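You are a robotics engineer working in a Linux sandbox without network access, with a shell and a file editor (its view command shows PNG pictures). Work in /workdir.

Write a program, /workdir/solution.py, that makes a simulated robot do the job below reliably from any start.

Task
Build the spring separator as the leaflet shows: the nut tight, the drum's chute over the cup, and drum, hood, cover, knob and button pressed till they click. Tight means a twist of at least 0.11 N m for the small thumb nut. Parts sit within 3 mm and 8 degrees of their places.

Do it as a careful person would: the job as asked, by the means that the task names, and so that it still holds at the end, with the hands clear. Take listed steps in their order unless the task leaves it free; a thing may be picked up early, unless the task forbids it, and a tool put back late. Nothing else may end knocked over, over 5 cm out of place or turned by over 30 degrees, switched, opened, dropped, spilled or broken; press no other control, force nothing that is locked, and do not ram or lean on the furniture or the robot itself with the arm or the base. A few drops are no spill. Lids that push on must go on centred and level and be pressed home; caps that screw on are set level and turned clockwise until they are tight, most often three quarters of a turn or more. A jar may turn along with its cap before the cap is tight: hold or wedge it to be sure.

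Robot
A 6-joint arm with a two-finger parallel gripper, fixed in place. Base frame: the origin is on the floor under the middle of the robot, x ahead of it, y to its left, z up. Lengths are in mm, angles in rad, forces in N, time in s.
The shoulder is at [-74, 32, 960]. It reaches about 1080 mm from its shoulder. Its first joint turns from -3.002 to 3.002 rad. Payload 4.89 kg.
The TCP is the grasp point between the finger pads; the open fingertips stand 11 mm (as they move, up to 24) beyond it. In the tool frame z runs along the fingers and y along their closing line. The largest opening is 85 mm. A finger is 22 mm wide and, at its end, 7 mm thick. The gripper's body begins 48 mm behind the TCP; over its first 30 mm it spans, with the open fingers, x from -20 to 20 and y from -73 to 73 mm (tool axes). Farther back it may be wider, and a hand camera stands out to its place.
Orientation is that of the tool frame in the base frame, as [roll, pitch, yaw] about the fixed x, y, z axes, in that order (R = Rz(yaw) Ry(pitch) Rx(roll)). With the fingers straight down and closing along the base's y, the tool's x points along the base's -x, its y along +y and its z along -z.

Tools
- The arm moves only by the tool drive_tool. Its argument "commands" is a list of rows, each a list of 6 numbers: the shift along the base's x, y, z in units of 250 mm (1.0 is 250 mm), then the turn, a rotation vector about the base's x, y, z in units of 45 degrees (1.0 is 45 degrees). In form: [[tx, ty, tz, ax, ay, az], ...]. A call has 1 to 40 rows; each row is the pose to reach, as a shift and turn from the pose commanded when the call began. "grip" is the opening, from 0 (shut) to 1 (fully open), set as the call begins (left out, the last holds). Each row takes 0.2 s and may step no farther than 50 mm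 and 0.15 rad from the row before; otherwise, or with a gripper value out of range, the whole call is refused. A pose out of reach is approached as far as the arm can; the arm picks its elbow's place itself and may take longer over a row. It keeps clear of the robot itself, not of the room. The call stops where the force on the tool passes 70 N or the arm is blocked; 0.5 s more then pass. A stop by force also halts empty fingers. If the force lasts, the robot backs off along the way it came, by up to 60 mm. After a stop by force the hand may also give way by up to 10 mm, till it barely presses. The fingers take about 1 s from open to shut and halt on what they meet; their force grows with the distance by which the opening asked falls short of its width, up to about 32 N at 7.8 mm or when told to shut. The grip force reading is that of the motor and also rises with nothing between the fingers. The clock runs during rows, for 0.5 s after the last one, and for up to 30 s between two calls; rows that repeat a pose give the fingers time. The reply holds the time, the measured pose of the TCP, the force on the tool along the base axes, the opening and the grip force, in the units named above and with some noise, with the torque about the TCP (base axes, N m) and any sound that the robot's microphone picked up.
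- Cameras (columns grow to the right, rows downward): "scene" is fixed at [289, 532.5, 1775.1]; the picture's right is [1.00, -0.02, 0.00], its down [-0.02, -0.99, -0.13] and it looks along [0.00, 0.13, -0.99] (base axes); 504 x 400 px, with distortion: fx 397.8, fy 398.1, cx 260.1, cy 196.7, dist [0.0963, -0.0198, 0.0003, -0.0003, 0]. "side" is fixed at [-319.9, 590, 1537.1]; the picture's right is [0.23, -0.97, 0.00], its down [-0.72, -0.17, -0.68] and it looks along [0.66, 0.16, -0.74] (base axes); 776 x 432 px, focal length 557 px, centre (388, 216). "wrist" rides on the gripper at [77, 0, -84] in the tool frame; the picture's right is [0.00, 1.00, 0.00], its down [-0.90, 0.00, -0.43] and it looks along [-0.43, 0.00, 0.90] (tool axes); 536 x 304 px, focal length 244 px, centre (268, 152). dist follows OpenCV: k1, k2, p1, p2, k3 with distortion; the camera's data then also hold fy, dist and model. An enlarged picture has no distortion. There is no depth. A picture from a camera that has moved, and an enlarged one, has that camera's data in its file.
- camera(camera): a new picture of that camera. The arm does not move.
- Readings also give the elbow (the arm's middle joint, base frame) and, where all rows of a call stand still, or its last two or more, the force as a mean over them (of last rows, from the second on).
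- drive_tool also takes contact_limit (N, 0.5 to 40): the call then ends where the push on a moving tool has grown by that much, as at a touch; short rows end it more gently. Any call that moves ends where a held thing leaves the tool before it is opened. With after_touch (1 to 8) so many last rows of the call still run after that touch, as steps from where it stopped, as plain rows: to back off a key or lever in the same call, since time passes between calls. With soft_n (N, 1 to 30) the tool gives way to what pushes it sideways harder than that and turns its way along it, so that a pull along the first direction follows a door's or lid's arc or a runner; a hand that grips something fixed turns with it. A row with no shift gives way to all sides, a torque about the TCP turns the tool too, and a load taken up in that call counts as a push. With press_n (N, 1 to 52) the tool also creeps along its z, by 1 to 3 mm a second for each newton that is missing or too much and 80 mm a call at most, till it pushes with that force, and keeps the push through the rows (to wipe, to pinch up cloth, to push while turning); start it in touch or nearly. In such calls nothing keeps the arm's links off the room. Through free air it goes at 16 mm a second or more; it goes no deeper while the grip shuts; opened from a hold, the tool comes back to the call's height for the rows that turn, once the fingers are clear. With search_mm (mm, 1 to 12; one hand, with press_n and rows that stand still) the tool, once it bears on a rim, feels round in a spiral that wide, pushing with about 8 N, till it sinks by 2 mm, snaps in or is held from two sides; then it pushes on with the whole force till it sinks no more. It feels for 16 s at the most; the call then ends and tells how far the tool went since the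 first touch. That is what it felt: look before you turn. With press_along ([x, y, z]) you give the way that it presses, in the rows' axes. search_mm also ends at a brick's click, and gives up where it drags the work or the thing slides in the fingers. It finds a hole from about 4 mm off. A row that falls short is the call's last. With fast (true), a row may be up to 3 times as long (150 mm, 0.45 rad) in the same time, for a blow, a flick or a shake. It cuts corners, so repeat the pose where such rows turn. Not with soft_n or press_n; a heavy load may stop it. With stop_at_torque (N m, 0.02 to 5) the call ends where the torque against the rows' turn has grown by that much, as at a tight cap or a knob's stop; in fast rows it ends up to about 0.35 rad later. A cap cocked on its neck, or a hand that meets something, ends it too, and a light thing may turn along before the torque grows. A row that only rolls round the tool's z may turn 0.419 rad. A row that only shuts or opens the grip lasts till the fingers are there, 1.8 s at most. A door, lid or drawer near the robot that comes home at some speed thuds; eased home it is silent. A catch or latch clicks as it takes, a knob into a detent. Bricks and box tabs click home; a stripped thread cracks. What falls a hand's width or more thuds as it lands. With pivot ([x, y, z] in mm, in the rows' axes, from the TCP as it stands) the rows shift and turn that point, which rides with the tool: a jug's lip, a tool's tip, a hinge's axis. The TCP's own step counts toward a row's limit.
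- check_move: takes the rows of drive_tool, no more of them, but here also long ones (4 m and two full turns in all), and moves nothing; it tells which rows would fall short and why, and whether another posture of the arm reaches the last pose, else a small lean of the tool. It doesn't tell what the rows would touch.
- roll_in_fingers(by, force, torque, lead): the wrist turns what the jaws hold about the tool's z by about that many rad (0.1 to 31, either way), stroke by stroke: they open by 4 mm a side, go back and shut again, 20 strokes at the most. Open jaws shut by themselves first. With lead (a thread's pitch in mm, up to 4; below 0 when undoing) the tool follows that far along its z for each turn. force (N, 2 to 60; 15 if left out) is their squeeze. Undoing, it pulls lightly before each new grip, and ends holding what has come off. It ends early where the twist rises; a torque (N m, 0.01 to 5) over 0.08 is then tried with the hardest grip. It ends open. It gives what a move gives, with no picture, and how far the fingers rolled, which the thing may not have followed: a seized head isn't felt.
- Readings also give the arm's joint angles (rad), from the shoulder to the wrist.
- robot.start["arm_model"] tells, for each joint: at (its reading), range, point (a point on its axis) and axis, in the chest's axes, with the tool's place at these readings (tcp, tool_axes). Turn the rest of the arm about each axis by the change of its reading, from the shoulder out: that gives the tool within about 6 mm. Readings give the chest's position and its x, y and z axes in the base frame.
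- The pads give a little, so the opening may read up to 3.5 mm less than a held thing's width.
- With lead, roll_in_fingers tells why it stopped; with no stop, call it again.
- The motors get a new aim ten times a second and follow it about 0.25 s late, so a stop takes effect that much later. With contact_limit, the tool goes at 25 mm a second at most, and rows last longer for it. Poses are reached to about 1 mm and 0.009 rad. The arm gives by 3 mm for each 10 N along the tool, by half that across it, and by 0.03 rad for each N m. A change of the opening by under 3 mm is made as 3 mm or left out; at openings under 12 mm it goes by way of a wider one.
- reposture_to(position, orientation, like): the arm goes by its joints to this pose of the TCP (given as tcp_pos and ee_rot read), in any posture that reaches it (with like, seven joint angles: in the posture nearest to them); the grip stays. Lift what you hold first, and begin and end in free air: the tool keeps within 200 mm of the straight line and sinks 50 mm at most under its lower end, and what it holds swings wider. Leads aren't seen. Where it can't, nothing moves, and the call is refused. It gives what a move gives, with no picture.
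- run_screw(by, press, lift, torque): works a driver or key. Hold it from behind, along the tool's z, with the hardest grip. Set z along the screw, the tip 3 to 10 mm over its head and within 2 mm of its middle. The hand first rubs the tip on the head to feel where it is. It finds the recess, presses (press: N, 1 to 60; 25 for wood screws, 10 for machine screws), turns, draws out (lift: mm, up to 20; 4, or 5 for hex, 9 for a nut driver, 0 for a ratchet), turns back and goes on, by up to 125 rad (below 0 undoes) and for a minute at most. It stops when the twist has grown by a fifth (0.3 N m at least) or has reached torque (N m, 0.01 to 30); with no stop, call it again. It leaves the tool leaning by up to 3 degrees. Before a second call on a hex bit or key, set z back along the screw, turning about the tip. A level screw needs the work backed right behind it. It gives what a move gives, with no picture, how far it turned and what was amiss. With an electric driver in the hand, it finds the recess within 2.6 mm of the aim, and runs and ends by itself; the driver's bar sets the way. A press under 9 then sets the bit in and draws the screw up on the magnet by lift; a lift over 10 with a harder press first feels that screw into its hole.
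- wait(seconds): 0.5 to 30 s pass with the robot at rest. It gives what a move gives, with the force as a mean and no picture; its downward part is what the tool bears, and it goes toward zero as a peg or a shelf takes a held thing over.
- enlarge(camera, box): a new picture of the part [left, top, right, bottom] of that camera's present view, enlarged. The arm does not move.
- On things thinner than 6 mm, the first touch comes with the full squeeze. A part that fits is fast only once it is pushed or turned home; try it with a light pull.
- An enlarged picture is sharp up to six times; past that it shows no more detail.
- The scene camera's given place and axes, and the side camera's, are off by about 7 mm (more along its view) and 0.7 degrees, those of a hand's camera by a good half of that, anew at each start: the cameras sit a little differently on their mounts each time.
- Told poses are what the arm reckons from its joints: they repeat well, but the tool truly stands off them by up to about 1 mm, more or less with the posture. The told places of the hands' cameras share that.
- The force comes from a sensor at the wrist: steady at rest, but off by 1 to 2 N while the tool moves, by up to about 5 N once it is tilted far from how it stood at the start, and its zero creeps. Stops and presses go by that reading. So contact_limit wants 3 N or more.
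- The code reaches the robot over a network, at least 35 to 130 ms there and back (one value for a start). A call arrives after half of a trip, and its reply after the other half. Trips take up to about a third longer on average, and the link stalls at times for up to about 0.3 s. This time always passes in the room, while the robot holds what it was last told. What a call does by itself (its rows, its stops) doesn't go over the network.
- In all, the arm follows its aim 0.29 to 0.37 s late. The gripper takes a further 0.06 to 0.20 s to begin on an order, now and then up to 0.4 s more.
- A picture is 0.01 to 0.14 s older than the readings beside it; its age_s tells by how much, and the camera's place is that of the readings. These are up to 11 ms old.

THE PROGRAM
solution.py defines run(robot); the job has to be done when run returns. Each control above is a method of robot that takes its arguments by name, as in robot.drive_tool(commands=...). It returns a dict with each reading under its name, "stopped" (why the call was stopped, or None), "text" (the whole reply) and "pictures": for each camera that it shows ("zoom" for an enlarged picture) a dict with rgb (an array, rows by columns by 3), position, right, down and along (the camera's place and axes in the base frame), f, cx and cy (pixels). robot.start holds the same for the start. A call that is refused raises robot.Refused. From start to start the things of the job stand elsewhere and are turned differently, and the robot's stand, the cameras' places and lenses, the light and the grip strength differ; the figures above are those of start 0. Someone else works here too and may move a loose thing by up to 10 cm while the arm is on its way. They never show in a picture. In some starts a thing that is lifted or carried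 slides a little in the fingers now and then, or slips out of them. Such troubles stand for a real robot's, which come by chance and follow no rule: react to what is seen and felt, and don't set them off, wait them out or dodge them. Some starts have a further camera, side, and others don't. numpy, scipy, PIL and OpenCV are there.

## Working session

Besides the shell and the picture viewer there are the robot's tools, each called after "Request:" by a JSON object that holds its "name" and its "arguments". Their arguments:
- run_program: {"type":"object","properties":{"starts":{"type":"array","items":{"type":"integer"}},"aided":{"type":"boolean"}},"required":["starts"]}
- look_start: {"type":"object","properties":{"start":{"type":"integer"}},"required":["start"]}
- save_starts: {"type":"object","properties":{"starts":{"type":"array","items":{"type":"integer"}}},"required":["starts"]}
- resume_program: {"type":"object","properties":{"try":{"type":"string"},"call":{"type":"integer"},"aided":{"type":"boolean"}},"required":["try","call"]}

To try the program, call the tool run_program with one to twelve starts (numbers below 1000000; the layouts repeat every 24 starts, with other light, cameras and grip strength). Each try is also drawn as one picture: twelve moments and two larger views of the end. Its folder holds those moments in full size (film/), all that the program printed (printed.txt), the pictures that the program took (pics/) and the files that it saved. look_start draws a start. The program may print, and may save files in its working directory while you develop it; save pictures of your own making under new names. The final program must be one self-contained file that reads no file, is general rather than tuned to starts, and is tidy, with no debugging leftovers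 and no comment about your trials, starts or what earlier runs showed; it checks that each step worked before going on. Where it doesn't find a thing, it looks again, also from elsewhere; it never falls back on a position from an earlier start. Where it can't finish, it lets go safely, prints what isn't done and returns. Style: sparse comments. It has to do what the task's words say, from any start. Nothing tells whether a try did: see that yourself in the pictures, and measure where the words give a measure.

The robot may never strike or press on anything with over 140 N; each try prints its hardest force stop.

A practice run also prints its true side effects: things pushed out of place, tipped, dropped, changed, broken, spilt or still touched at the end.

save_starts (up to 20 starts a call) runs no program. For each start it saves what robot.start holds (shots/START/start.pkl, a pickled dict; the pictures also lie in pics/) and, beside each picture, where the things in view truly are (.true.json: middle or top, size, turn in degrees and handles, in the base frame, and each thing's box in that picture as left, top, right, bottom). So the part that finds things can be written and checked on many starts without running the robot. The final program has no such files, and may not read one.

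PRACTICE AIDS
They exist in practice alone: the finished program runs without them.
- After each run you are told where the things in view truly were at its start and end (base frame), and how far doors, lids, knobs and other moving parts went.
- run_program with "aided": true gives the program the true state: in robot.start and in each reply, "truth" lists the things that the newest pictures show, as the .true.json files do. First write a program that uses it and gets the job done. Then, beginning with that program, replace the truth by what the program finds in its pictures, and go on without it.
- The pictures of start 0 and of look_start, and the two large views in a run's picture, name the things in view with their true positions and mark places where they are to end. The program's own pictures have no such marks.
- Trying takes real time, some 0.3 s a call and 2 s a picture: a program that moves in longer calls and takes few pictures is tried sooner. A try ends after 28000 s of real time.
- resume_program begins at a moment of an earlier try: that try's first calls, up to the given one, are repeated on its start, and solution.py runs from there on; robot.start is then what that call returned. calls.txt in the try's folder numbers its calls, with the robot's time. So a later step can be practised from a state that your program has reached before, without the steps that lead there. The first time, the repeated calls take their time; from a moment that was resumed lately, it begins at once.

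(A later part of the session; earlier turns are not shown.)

```bash
cd /workdir && cat src/e_find.py src/f_steps.py
```

```text
# ---------------------------------------------------------------- finding things

# Ranges of hue, saturation and lightness.
ANY = (-999, 999)
YELLOW, GREEN = ((-100, -62), (.42, 9), ANY), ((-170, -115), (.25, 9), ANY)
PAINTS = {
    'base': [((138, 180), (.14, .55), (-.7, .7))],
    'disc': [(ANY, (0, .13), (.2, 9))],
    'rotor': [YELLOW],
    'nut': [YELLOW, ((-125, -62), (.1, 9), (.4, 9))],
    'battery': [(ANY, (0, .2), ANY), GREEN],
    'button': [((-24, 16), (.45, 9), ANY)],
    'knob': [(ANY, (0, .26), (-9, -.1)), (ANY, (0, .15), (-9, .3))],
    'cover': [(ANY, (0, .16), (-.6, .6))],
    'cup': [((78, 150), (.22, 9), ANY)],
    'drum': [(ANY, (0, .25), (-.4, .5))],
    'ring': [((-62, -25), (.5, 9), ANY), ((-62, -25), (.42, 9), (.1, 9))],
    'hood': [GREEN],
    'hopper': [(ANY, (0, .13), (-.25, 9))],
}
GLARING = ('disc', 'nut', 'battery', 'hopper')
UPSIDE_DOWN, ON_SIDE = turn(X * PI), turn(Y * PI / 2)


def painted(view, kind):
    if kind not in view.paints:
        view.paints[kind] = np.any([np.all([(c >= low) & (c <= high) for c, (low, high) in zip(view.colours, paint)], 0)
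                                    for paint in PAINTS[kind]], 0)
        if kind in GLARING:
            clipped = view.rgb > 243
            view.paints[kind] |= clipped[..., 0] & (clipped[..., 1] | (view.tint[..., 2] > .52))
    return view.paints[kind]


def stances(kind, fallen):
    """The ways in which a part may rest, each with the headings (degrees) worth telling apart."""
    all_round = np.arange(0, 360, 12)
    own = {'rotor': np.arange(0, 90, 10), 'cover': all_round[:15], 'drum': all_round}.get(kind, [0])
    found = [(np.eye(3), own)]
    if kind == 'drum':
        found += [(turn(Y * .39) @ turn(X * side * PI / 2), all_round) for side in (1, -1)]
    elif kind == 'cover':
        found += [(ON_SIDE, all_round), (ON_SIDE @ turn(Z * PI / 2), all_round)]
    elif fallen and kind in ('nut', 'battery', 'button', 'knob', 'cup', 'hopper'):
        found += [(turn(Y * 1.1) if kind == 'hopper' else ON_SIDE, all_round)]
    return found + [(UPSIDE_DOWN, own)] * fallen


def resting(shape, R, xy, floor):
    """The pose with these axes in which the shape's middle is over xy and it touches the floor."""
    return pose(np.r_[xy[:2] - (R @ shape.middle)[:2], floor - (shape.points @ R[2]).min()], R)


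def seen_from_above(view, chart, z, mask, hidden):
    """A mask of the view laid out on the chart at height z, and where it is known."""
    uv = view.project(chart.points(z))
    known = view.holds(uv) & (sample(np.float32(~view.mask([*hidden, *view.hand])), uv) > .5)
    return sample(np.float32(mask), uv) * known, np.float32(known)


def disc_kernel(radius):
    n = int(np.ceil(radius))
    return np.float32(np.hypot(*np.mgrid[-n:n + 1, -n:n + 1]) <= radius)


def stands_out(paint, known, cell, hole, radius):
    """For each cell, how much more paint a ring about it holds than the band around that ring."""
    n = int((radius * 1.3 + 10) / cell)
    far = np.hypot(*np.mgrid[-n:n + 1, -n:n + 1]) * cell
    ring, band = [np.float32(mask / mask.sum())
                  for mask in ((far >= hole) & (far <= radius), (far > radius) & (far <= radius * 1.3 + 10))]
    return cv2.filter2D(paint, -1, ring - band) * (cv2.filter2D(known, -1, ring) > .8)


def blobs(view, kind, chart, floor, hidden, count):
    """The clearest patches of the part's paint and size, as (worth, place)."""
    shape = SHAPES[kind]
    radius = 36. if kind in ('cover', 'drum') else shape.points[:, 0].max() + 1
    paint, known = seen_from_above(view, chart, floor + min(shape.height * .7, 35), painted(view, kind), hidden)
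    worth = stands_out(paint, known, chart.cell, 0, radius)
    if kind == 'drum':
        worth = np.maximum(worth, .7 * stands_out(paint, known, chart.cell, 25, 31))
    places = []
    while len(places) < count and worth.max() > (.3 if kind in ('cover', 'drum') else .2):
        places.append((worth.max(), chart.xy.reshape(-1, 2)[worth.argmax()]))
        worth[np.linalg.norm(chart.xy - places[-1][1], axis=2) < radius * 1.3 + 6] = 0
    return places


def paint_share(view, kind, T, hidden):
    """How well the outline is filled with the part's paint, and how little else lies around it."""
    bodies = SHAPES[kind].at(T)
    top = apply(T, SHAPES[kind].points)[:, 2].max()
    clear = ~view.mask([solid for solid in [*hidden, *view.hand] if solid[:, 2].max() > top])
    rim = max(int(2 * view.scale(T[:3, 3])), 1)
    inside, around = view.mask(bodies) & clear, view.mask(bodies, 3 * rim) & ~view.mask(bodies, rim) & clear
    if kind == 'drum':
        inside &= ~np.all([view.mask([apply(T, circle(26, z))]) for z in (0, 72)], 0)
    paint = painted(view, kind)
    filled = paint[inside].sum() / (inside.sum() + 1) / {'ring': .35, 'drum': .55}.get(kind, .7)
    return min(filled, 1) * (1 - paint[around].sum() / (around.sum() + 1))


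def best_fit(view, kind, poses, hidden):
    """The pose that the picture speaks for most, and before it how well the part is seen there."""
    fits = []
    for T in poses:
        shown = np.clip((borne_out(view, SHAPES[kind], T, hidden) - .5) / 1.5, 0, 1)
        bias = -.08 * (T[2, 2] < (-.9 if kind in ('cover', 'drum') else .9))
        if kind == 'drum':
            chute = view.tint[view.mask([apply(T, CHUTE)]), 2]
            bias += .3 * (np.sum(chute < -.35) / (len(chute) + 1) - .7)
        fits.append(((shown - .5 + bias).sum(), shown.mean(), T))
    _, share, T = max(fits, key=lambda fit: fit[0])
    return share * paint_share(view, kind, T, hidden), T


def settle(view, kind, T, hidden, span=4):
    """Fits a resting part whose pose is known to within span mm and a few degrees."""
    shape = SHAPES[kind]
    middle = apply(T, shape.middle)
    turning = kind in ('rotor', 'cover', 'drum') or not is_on_end(T)
    tries = [pose(middle, turn(Z * a)) @ pose(-middle) @ T for a in np.radians([0, -3, 3, -6, 6] if turning else [0])]
    T = max((slide_search(view, shape, S, [X, Y], span, hidden) for S in tries), key=lambda found: found[1])[0]
    reaches = np.maximum(np.array([1.5, 1, .6, .5]) * view.scale(middle), 2).round()
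    return refine([view], shape, T, [2, 2, 1, 0, 0, .1 * turning], blockers=hidden, reaches=reaches)


def identify(view, kind, xy, floor, hidden, fallen, span):
    """Fits the part near xy in each of its stances; returns how well the best one fits, and its pose."""
    shape, fits = SHAPES[kind], []
    step = max(1.5 / view.scale(np.r_[xy[:2], floor]), span / 9)
    for R, headings in stances(kind, fallen):
        found = [slide_search(view, shape, resting(shape, turn(Z * a) @ R, xy, floor), [X, Y], span, hidden, step)
                 for a in np.radians(headings)]
        fits += [settle(view, kind, T, hidden) for T, _ in sorted(found, key=lambda pair: -pair[1])[:4]]
    fit, T = best_fit(view, kind, fits, hidden)
    return find_chute(view, T, hidden) if kind == 'drum' and fallen and not is_on_end(T) else (fit, T)


def find_chute(view, T, hidden):
    """The best fit of the drum among all that share its tube."""
    rolled = [T @ end @ S for end in (pose(), pose(Z * 72, UPSIDE_DOWN)) for S in spun(pose(), ALL_WAYS)]
    return best_fit(view, 'drum', [S for S in rolled if S[2, 0] > -.4 or abs(S[2, 2]) > .3], hidden)


def jolts(view, kind, T):
    """Poses that look much like this one."""
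    shape = SHAPES[kind]
    middle = apply(T, shape.middle)
    ray = unit(middle - view.eye)
    across = unit(np.cross(ray, T[:3, 2]))
    turns = [axis * a for axis in (across, np.cross(ray, across)) for a in (-.2, .2)]
    turns += [across * PI, across * (PI - 2 * angle(ray, T[:3, 2])), -across * 2 * angle(ray, T[:3, 2])]
    turns += [T[:3, 2] * a for a in (-.5, .5) if kind == 'rotor']
    turns += [axis * a * PI / 2 for axis in T[:3, :3].T for a in (-1, 1) if kind == 'cover']
    return ([pose(middle, turn(v)) @ pose(-middle) @ T for v in turns]
            + [shifted(T, ray * by) for by in (-14, -6, 6, 14)])


def weigh(views, kind, T):
    """How much the views speak for a pose, how well the part is seen there, and the pose."""
    fit = np.mean([best_fit(view, kind, [T], ())[0] for view in views])
    edges = sum(len(outline(view, SHAPES[kind], T)[0]) for view in views)
    return fit * edges ** .3 * (1 + .04 * T[2, 2]), fit, T


def tumbled(views, kind, xy, floor):
    """The pose of a part near xy that may lean on other things in any way."""
    shape, view, found = SHAPES[kind], views[0], []
    reaches = np.maximum(np.array([3, 2, 1.5, 1, .6, .5]) * view.scale(np.r_[xy[:2], floor]), 2).round()

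    def polish(T):
        T = slide_search(view, shape, T, view.T[:3, :2].T, 6, step=1.2)[0]
        T = slide_search(views[1], shape, T, [unit(apply(T, shape.middle) - view.eye)], 24, step=1.5)[0]
        return weigh(views, kind, refine(views, shape, T, [5, 5, 10, .2, .2, .2], reaches=reaches))
    spins = np.radians({'rotor': (0, 30, 60), 'cover': range(0, 180, 30)}.get(kind, [0]))
    for k in range(120):
        R = turn(Z * 2.4 * k) @ turn(Y * np.arccos(1 - (k + .5) / 60)) @ turn(-Z * 2.4 * k)
        found += [slide_search(view, shape, resting(shape, R @ turn(Z * a), xy, floor), [X, Y], 16, step=2.7)
                  for a in spins]
    fits = [polish(T) for T, _ in sorted(found, key=lambda pair: -pair[1])[:16]]
    for _ in range(4):
        best = max(fits, key=lambda fit: fit[0])
        fits = [best] + [polish(T) for T in jolts(view, kind, best[2])]
        if max(fit[0] for fit in fits) < best[0] * 1.01:
            break
    T = max(fits, key=lambda fit: fit[0])[2]
    return find_chute(view, T, ())[1] if kind == 'drum' else T


def best_view(views, point):
    return min(views, key=lambda view: abs(view.project(point) / view.size - .5).max())


def is_seen_at(views, kind, T):
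    view = best_view(views, T[:3, 3])
    return best_fit(view, kind, [settle(view, kind, T, ())], ())[0] > .4


def sightings(views, kind, chart, floor, hidden=(), fallen=False):
    """All (fit, pose) for one kind of part, the best first."""
    found, tried = [], []
    for xy in [xy for view in views for _, xy in blobs(view, kind, chart, floor, hidden, 6)]:
        if all(np.linalg.norm(xy - other) > 10 for other in tried):
            tried.append(xy)
            view = best_view(views, np.r_[xy, floor + 20])
            found.append(identify(view, kind, xy, floor, hidden, fallen, 16 if fallen or kind == 'drum' else 10))
    return sorted(found, key=lambda fit: -fit[0])


def base_patch(view, floor):
    """How well a patch of the base's paint and size is seen, and its pose up to a half turn."""
    ahead = view.T[:3, 2]
    chart = Chart(view.eye + ahead * (floor - view.eye[2]) / ahead[2], .8 * (view.eye[2] - floor) + 150, 6)
    paint, known = seen_from_above(view, chart, floor + DECK, painted(view, 'base'), ())
    cells, found = np.stack(np.mgrid[-27:28, -27:28][::-1], -1) * chart.cell, []
    for a in np.radians(np.arange(0, 180, 5)):
        outside = (abs(cells @ turn(Z * a)[:2, :2]) - [110, 60]).max(-1)
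        inner = np.float32(np.clip(.5 - outside / chart.cell, 0, 1))
        worth = cv2.filter2D(paint - .3 * known, -1, inner) - cv2.filter2D(paint, -1, (outside < 24) * (1 - inner))
        where = chart.xy.reshape(-1, 2)[worth.argmax()]
        found.append((worth.max() / inner.sum(), pose(np.r_[where, floor], turn(Z * a))))
    return max(found, key=lambda fit: fit[0])


def spot_base(view, floors, lift=0):
    """The base's pose anywhere in the view, or None."""
    worth, T = max((base_patch(view, floor) for floor in floors), key=lambda fit: fit[0])
    if worth < .2:
        return None
    return clearest(view, BASE, [locate_base(view, S, 12, lift=lift) for S in spun(T, [0, PI])])


def share_out(found, middle):
    """Gives each name its own place among its sightings, so that they fit best together."""
    places, offers = [], {}
    fits = [(fit, row, name, T) for row, name in enumerate(found) for fit, T in found[name]]
    for fit, row, name, T in sorted(fits, key=lambda entry: -entry[0]):
        point = apply(T, shape_of(name).middle)
        column = next((i for i, other in enumerate(places) if apart(point, other) < 22), len(places))
        places += [point] * (column == len(places))
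        worth = fit - max(apart(point, middle) - 250, 0) / 400
        if worth > offers.get((row, column), [.25])[0]:
            offers[row, column] = worth, name, T
    table = np.zeros((len(found), len(places)))
    for cell, (worth, _, _) in offers.items():
        table[cell] = worth
    return dict(offers[cell][1:] for cell in zip(*linear_sum_assignment(table, maximize=True)) if cell in offers)


def bare(view):
    """Where the table's wood, or the tape on it, is seen."""
    u, v, light = np.moveaxis(view.tint - WOOD, -1, 0)
    wood = (abs(u) < .11) & (abs(v) < .13) & (light > -.7) & (light < .4)
    return wood | ((u > -.26) & (u < 0) & (abs(v) < .14) & (light > .1))


def map_table(views, chart, floor, known, unseen):
    """Distances (mm) to foreign things, to the foot of a leaflet (below 0 behind it) and to the table's edge."""
    def distance(mask):
        return cv2.distanceTransform(np.uint8(~mask), cv2.DIST_L2, 5).clip(0, 999) * chart.cell

    def morph(mask, how, radius):
        return cv2.morphologyEx(np.uint8(mask), how, np.uint8(disc_kernel(radius / chart.cell))) > 0
    free, seen = np.sum([seen_from_above(view, chart, floor, bare(view) | view.mask(known, 4), unseen)
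                         for view in views], 0)
    taken = morph(free <= .5 * seen, cv2.MORPH_OPEN, 3.6)
    top = np.zeros(taken.shape, np.uint8)
    inner = np.argwhere(distance(taken) > 20)[:, ::-1]
    if len(inner):
        cv2.fillConvexPoly(top, cv2.convexHull(np.int32(inner)), 1)
    big = morph(morph(taken & (seen > 0), cv2.MORPH_CLOSE, 8), cv2.MORPH_OPEN, 16)
    count, labels = cv2.connectedComponents(np.uint8(big))
    area, on_top = (np.bincount(labels.ravel(), share.ravel(), count) * chart.cell ** 2 for share in (big, big * top))
    tall = ((area > 8000) & (on_top > 1000))[labels]
    return distance(taken), distance(tall) - distance(~tall), distance(top == 0)


# ---------------------------------------------------------------- the steps and how to hold their parts

class Step:
    """One part's step; lengths in mm, heights from the deck.

    seat: its height when home; entry: where it first meets its mate; rest: how far short of
    home it stops before it is pressed or screwed; tips, width: where and how wide it is held;
    pusher: the opening with which the fingertips press on its top; turns: its equal headings.
    """

    def __init__(self, name, at, seat, entry, tips, width, mate=None, rest=0., pusher=None, turns=0, hover=(0, 0)):
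        self.name, self.at, self.seat, self.entry, self.rest = name, at, seat, entry, rest
        self.tips, self.width, self.mate, self.pusher, self.turns = tips, width, mate, pusher, turns
        self.hover = np.r_[hover, entry - seat + 30]
        self.kind = kind_of(name)
        self.shape = SHAPES[self.kind]
        self.home = pose((*at, DECK + seat))

    def is_home(self, T, above):
        """Whether a pose in the base's frame is the part's home, or at most so far above it."""
        twist = wrap(heading(T[:3, 0]), 2 * PI / self.turns) if self.turns else 0
        return (apart(T[:3, 3], self.home[:3, 3]) < 2.8 and -3 < T[2, 3] - self.home[2, 3] < above
                and max(abs(twist), angle(T[:3, 2], Z)) < np.radians(7))


STEPS = [
    Step('disc', SPINDLE, 0, 36, 2, 51),
    Step('rotor', SPINDLE, 10.1, 36, 1.8, 43, turns=4),
    Step('nut', SPINDLE, 24.1, 36, 3.5, 22.6, rest=6),
    Step('rear battery', WELLS[1], 0, 13.5, 24, 26, hover=(40, 0)),
    Step('front battery', WELLS[0], 0, 13.5, 24, 26, hover=(40, 0)),
    Step('button', RUN_PIN, 0, 9.5, 3, 17, rest=2, pusher=0),
    Step('knob', SPEED_PIN, 0, 9.5, 4, 22, rest=2, pusher=0, hover=(10, -25)),
    Step('cover', HOLDER, 0, 50, 26, 42, rest=2, pusher=14, turns=2),
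    Step('cup', CUP_RING, 0, 5, 15, 44),
    Step('drum', SPINDLE, 0, 38, 46, 59.2, mate='disc', rest=2, pusher=49.5, turns=1),
    Step('ring', SPINDLE, 64.2, 72.5, 9.5, 59.1, mate='drum'),
    Step('hood', SPINDLE, 74.3, 82.5, 9.5, 59.1, mate='ring', rest=2, pusher=36),
    Step('hopper', SPINDLE, 82.4, 94.5, 23, 50, mate='hood'),
]


class Grasp:
    """The tool's pose in the part's frame, and the width that it grips."""

    def __init__(self, T, width, lean, cost=0., axial=False):
        self.T, self.width, self.lean, self.axial = T, width, lean, axial
        self.cost = cost

    @property
    def opening(self):
        return min(self.width + 15, 85)

    @property
    def release(self):
        return min(self.width + 7, 85)


def upright_grasps(step, leaning=False):
    grasps = []
    for tilt in np.radians([0, -8, 8, -16, 16, -24, 24, -32, 32, -44, -56]):
        if step.kind == 'cover':
            ways = [(0, 74), (PI, 74), (PI / 2, 42), (-PI / 2, 42)]
        elif step.kind == 'drum':
            ways = [(k * PI + a, step.width) for k in (0, 1) for a in (0, -.25, .25, -.5, .5)]
        elif step.kind == 'rotor':
            ways = [(k * PI / (6 if leaning else 2), step.width) for k in range(12 if leaning else 4)]
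        else:
            ways = [(0, step.width)]
        for yaw, width in ways:
            R = tool_axes(yaw, tilt)
            point = Z * (step.tips + 4.75 + 3 * abs(np.sin(tilt)))
            inner = np.array([-5 * np.sin(tilt), 0, reach_out(width) - 4.75])
            grasps.append(Grasp(pose(point - R @ inner, R), width, tilt, 14 * tilt ** 2 + 2 * abs(tilt)))
    return grasps


def upward(T):
    """The way up in a lying part's frame, square to its axis."""
    return unit(T[2, :3] * [1, 1, 0])


def side_grasps(step, T, leans, low=False):
    """Grasps on a lying part, the hand leaning towards the part's top by the given angles."""
    up, height = upward(T), step.shape.height
    width = step.width if step.kind != 'cover' else 74. if abs(up[0]) > .7 else 42.
    if step.kind in ('drum', 'cover'):
        places = [({'drum': 25., 'cover': 30.}[step.kind], 10.)]
    elif step.kind == 'hopper':
        places, width = ([(2., 5.)], 22.2) if low else ([(30., 8.), (30., 4.)], width)
    else:
        places = [(height * .5, 5.), (height * (.35 if low else .65), 4.), (height * (.3 if low else .7), 1.)]
    grasps = []
    for lean in leans:
        z = -(up * np.cos(lean) + Z * np.sin(lean))
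        for y in (np.cross(up, Z), np.cross(Z, up)):
            R = np.stack([np.cross(y, z), y, z], 1)
            grasps += [Grasp(pose(Z * along - z * (reach_out(width) - deep), R), width, lean, 2 * rank, axial=True)
                       for rank, (along, deep) in enumerate(places)]
    return grasps


def end_grasps(step, T, leans):
    """Grasps on both ends of a lying part, the hand leaning sideways by the given angles."""
    if step.kind not in ('battery', 'cover', 'cup', 'drum'):
        return []
    up, width = upward(T), step.shape.height
    top = Z * width / 2 + up * (step.shape.bodies[-1 if step.kind == 'drum' else 0] @ up).max()
    ways = [(-(up * np.cos(lean) + np.cross(up, Z) * np.sin(lean)), y, lean) for lean in leans for y in (Z, -Z)]
    return [Grasp(pose(top - z * (reach_out(width) - 15), np.stack([np.cross(y, z), y, z], 1)), width, lean, 2, True)
            for z, y, lean in ways]


class Hold:
    """A part in the fingers: its pose in the tool's frame, and where it was taken from."""

    def __init__(self, step, grasp, T, origin):
        self.step, self.grasp, self.T, self.origin = step, grasp, T, origin


def fit_held(view, held, span):
    """Fits a held part that may have slid by span mm; returns how well it is seen, and its pose."""
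    shape, frame, expected = held.step.shape, view.tool[:3, :3], view.tool @ held.T
    spin = .04 if held.step.turns and is_upright(expected) else .01
    if span:
        pivot = apply(view.tool, Z * (reach_out(held.grasp.width) - 6))
        tries = [pose(pivot, turn(frame[:, 1] * pitch)) @ pose(-pivot) @ expected
                 for pitch in (0, -.1, .1, -.2, .2, -.35, .35)]
        tries = [slide_search(view, shape, T, [frame[:, 0], frame[:, 2]], span)[0] for T in tries]
        spread, reaches = [3, .4, 3, .005, .06, spin], (12, 8, 5, 3, 2, 2)
    else:
        tries, spread, reaches = [expected], [.6, .4, .3, .005, .01, spin], (6, 4, 3, 2, 2)
    fits = [refine([view], shape, T, spread, frame, reaches=reaches) for T in tries]
    return max(((support(view, shape, T, within=2), T) for T in fits), key=lambda found: found[0])
```

```bash
cd /workdir && cat src/g_plan.py
```

```text
# ---------------------------------------------------------------- planning

class Planner:
    """Chooses grasps, places and ways that are within reach and clear of other things."""

    def __init__(self, kin, room):
        self.kin, self.room = kin, room
        self.moved = set()
        self.failed = []

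    def outward(self, point):
        return heading(point - self.kin.origin)

    def within_reach(self, T):
        inward = -level(self.outward(T[:3, 3]))
        for _ in range(60):
            if self.kin.joints(T)[1] > 8:
                break
            T = shifted(T, inward * 6)
        return T

    def gaps(self, tools, hand, skip):
        return self.room.gaps(np.array([np.vstack([placed_balls(T, hand), self.kin.balls(T)]) for T in tools]), skip)

    def costs(self, tools, width, skip=None):
        """What speaks against each tool pose; infinite where it is out of reach or blocked."""
        tools = np.array(tools)
        q, spare = self.kin.joints(tools)
        for way in (Z, -tools[:, :3, 2]):
            back = tools.copy()
            back[:, :3, 3] += 60 * way
            spare = np.minimum(spare, self.kin.joints(back)[1])
        cost = np.full(len(tools), np.inf)
        good = np.flatnonzero(spare > 4)
        if len(good):
            least, beside, foreign = self.gaps(tools[good], hand_balls(width), skip)
            cost[good] = (np.where(least < .8, np.inf, 0) + 6 * np.exp(-beside / 5) + np.exp(-beside / 20)
                          + 3 * np.exp(-np.maximum(foreign, -4) / 5) + np.maximum(-foreign - 4, 0) / 2
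                          + 4 * np.exp(-spare[good] / 12)
                          + .08 * q[good, 5] ** 2 + 2 * np.exp((abs(q[good, 5]) - 3) / .08))
        for T in self.failed:
            alike = np.einsum('nij,ij->n', tools[:, :3, :3], T[:3, :3]) > 2.9
            cost += 4 * (alike & (np.linalg.norm(tools[:, :3, 3] - T[:3, 3], axis=1) < 15))
        return cost

    def best_pick(self, step, T, grasp):
        starts = [T @ S for S in spun(pose(), ALL_WAYS if is_on_end(T) and not step.turns else [0])]
        cost = self.costs([S @ grasp.T for S in starts], grasp.opening, step.name)
        return cost.min(), starts[cost.argmin()]

    def cheapest(self, step, T, grasps, goals):
        """The cheapest (cost, grasp, part's pose now, its goal) among the choices."""
        best = (np.inf, None, None, None)
        for grasp in grasps:
            if goals and grasp.cost < best[0]:
                pick, start = self.best_pick(step, T, grasp)
                if pick + grasp.cost < best[0]:
                    put = self.costs([G @ grasp.T for G, _ in goals], grasp.release, step.name)
                    put = put + [extra for _, extra in goals]
                    if pick + put.min() + grasp.cost < best[0]:
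                        best = (pick + put.min() + grasp.cost, grasp, start, goals[put.argmin()][0])
        return best

    def free_spots(self, step, count=9):
        """Clear places nearby, well within reach and away from the table's edge, each with its cost."""
        room = self.room
        xy = Chart(room.base[:3, 3], 400, 20).xy.reshape(-1, 2)
        under, beside, foreign = room.gaps(np.c_[xy, np.tile([room.table + 5, 0], (len(xy), 1))][:, None], step.name)
        clear = np.minimum(beside, foreign) * (under > 0) - step.shape.span / 2
        far = np.linalg.norm(xy - self.kin.origin[:2], axis=1)
        cost = 4 * np.exp(-clear / 15) + (np.maximum(abs(far - 680) - 90, 0) / 60) ** 2
        carry = sum(np.linalg.norm(xy - T[:2, 3], axis=1) for T in (room.base, room.loose.get(step.name, room.base)))
        cost = np.where(clear > 8, cost + carry / 350 + 2.5 * np.exp(-room.chart.read(room.edge, xy) / 60), np.inf)
        spots = []
        while len(spots) < count and np.isfinite(cost.min()):
            i = cost.argmin()
            spots.append((xy[i], cost[i]))
            cost[np.linalg.norm(xy - xy[i], axis=1) < 55] = np.inf
        return spots

    def places(self, step, R):
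        """Poses with their costs for the part on the free spots, in the stance R."""
        return [(resting(step.shape, turn(Z * a) @ R, xy, self.room.table), cost)
                for xy, cost in self.free_spots(step) for a in ALL_WAYS[::2]]

    def next_move(self, step, T, due=True):
        """Whether the part goes home next, or else to a better place or stance; and that move."""
        if not is_upright(T):
            return False, self.tipping(step, T) if is_on_end(T) else self.raising(step, T)
        leaning = angle(T[:3, 2], Z) > .07
        grasps, due = upright_grasps(step, leaning), due and not leaning
        ways = np.arange(step.turns) * 2 * PI / step.turns if step.turns else ALL_WAYS
        homes = [(home, 0.) for home in spun(self.room.base @ step.home, ways) if due]
        direct = self.cheapest(step, T, grasps[:1] if step.kind == 'nut' else grasps, homes)
        here = min(self.best_pick(step, T, grasp)[0] for grasp in grasps if grasp.lean == 0)
        if direct[1] and (abs(direct[1].lean) < .3 or here < 4 or step.name in self.moved):
            return True, direct
        aside = self.cheapest(step, T, grasps, self.places(step, np.eye(3)))
        return (False, aside) if aside[1] else (due, direct)

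    def in_the_way(self, step):
        """The nearest neighbour that keeps the hand from the part and can be moved aside, or None."""
        loose = self.room.loose

        def gap(other):
            points = [apply(loose[s.name], s.shape.points)[:, :2] for s in (step, other)]
            return np.linalg.norm(points[0][:, None] - points[1], axis=2).min()
        others = [other for other in STEPS if other.name in loose.keys() - self.moved - {step.name} and gap(other) < 90]
        cleared = Planner(self.kin, copy(self.room))
        cleared.room.loose = {name: T for name, T in loose.items() if name not in [other.name for other in others]}
        if not cleared.next_move(step, loose[step.name])[1][1]:
            return None
        return next((other for other in sorted(others, key=gap)
                     if self.next_move(other, loose[other.name], False)[1][1]), None)

    def raising(self, step, T):
        """The move that stands a lying part up, or that first turns it so that it can be."""
        leans = side_grasps(step, T, np.radians([45, 52, 38, 58, 32]))
        for grasp in leans:
            grasp.cost += 8 * (grasp.lean - PI / 4) ** 2
        raised = self.cheapest(step, T, leans, self.places(step, np.eye(3)))
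        if raised[0] < 9 or (raised[1] and step.name in self.moved):
            return raised
        lying = self.places(step, T[:3, :3])
        then = np.min([self.costs([G @ grasp.T for G, _ in lying] or [T], grasp.opening, step.name)
                       for grasp in leans[:6]], 0)
        tilts = np.radians([0, 12, -12, 24, -24, 36, -36, 48, -48, 60, -60])
        grasps = side_grasps(step, T, tilts) + end_grasps(step, T, tilts)
        for grasp in grasps:
            grasp.cost += 3 * grasp.lean ** 2
        aside = self.cheapest(step, T, grasps, [(G, a + b) for (G, a), b in zip(lying, then) if np.isfinite(b)])
        return aside if aside[1] else raised

    def tipping(self, step, T):
        """The move that tips a part over that stands on its head, or that first takes it where it can be."""
        sides = [R for R, _ in stances(step.kind, True) if abs(R[2, 2]) < .1] or [turn(Y * 1.33)]
        sides += [R @ turn(Z * PI) for R in sides if step.turns == 2]
        leans = np.radians([-45, -55, -36])
        tipped = min((self.cheapest(step, T, side_grasps(step, pose(R=R), leans, low=True), self.places(step, R))
                      for R in sides), key=lambda move: move[0])
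        if tipped[1]:
            return tipped
        grasps = upright_grasps(step, leaning=True)
        for grasp in grasps:
            grasp.T = pose(Z * (step.tips + min(step.shape.height - 2, 35)), UPSIDE_DOWN) @ grasp.T
        return self.cheapest(step, T, grasps, self.places(step, UPSIDE_DOWN))

    def press_pose(self, name, point, width, R):
        """The cost and pose, with axes near R, in which the fingertips bear on a point of a part."""
        tools = []
        for S in [R, *(tool_axes(yaw, tilt) for yaw in ALL_WAYS[::3] for tilt in (0, .2, .4))]:
            tip = [-np.clip(S[2, 0] * 60, -6.15, 6.15), 0, reach_out(width) - 4.75]
            tools.append(pose(point + Z * 4.75 - S @ tip, S))
        turned = np.array([np.linalg.norm(spin_between(tools[0], T)) for T in tools])
        cost = self.costs(tools, width, name) + 5 * (turned > .01) + turned
        return cost.min(), tools[cost.argmin()]

    def dragging(self, step, T):
        """The pose of the shut fingers on a cornered part and the shift that frees it, or None."""
        room, points, middle = self.room, apply(T, step.shape.points), apply(T, step.shape.middle)
        top = points[points[:, 2] > points[:, 2].max() - 3].mean(0)
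        cost, tool = self.press_pose(step.name, top, 0, tool_axes(self.outward(top) + PI))
        balls, offers = np.c_[points + Z * 3, np.zeros(len(points))], []
        for shift in [level(a) * far for a in ALL_WAYS[::2] for far in (18, 35) if np.isfinite(cost)]:
            way = np.linspace(0, 1, 5)[:, None] * shift
            under, beside, foreign = room.gaps(balls + np.c_[way, np.zeros(5)][:, None], step.name)
            hand = self.costs([shifted(tool, by) for by in way], 0, step.name).max()
            if under.min() > min(under[0], 0) - 1 and room.is_over_base(middle + shift) == room.is_over_base(middle):
                offers.append((hand - min(beside[-1], foreign[-1]), shift))
        return next(((tool, shift) for cost, shift in sorted(offers, key=lambda offer: offer[0])[:8]
                     if np.isfinite(cost) and self.next_move(step, shifted(T, shift), False)[1][1]), None)

    def base_shift(self, step):
        """The shift of the base, over free table, that lets the hand stand upright over the step's home."""
        room = self.room
        point = (room.base @ step.home @ upright_grasps(step)[0].T)[:3, 3] + Z * 60
        out = self.outward(point)
        tool = pose(point, tool_axes(out + PI))
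        if self.kin.joints(tool)[1] > 5:
            return None
        short = apart(self.within_reach(tool)[:3, 3], point) + 6
        others = [apply(T, shape_of(name).points) for name, T in room.loose.items()]
        others = np.vstack([*others, room.chart.points(room.table)[room.clutter == 0]])

        def room_left(shift):
            local = [apply(inverse(shifted(room.base, shift * t)), others) for t in (.25, .5, .75, 1)]
            return min((abs(np.array(local)[..., :2]) - [110, 60]).max(-1).min(), 15)
        shifts = [-level(out + a) * short / np.cos(a) for a in (0, .2, -.2, .4, -.4, .6, -.6, .8, -.8)]
        shift = max(shifts, key=room_left)
        if room_left(shift) < 2:
            raise Trouble('there is no room to slide the base within reach')
        return shift
```

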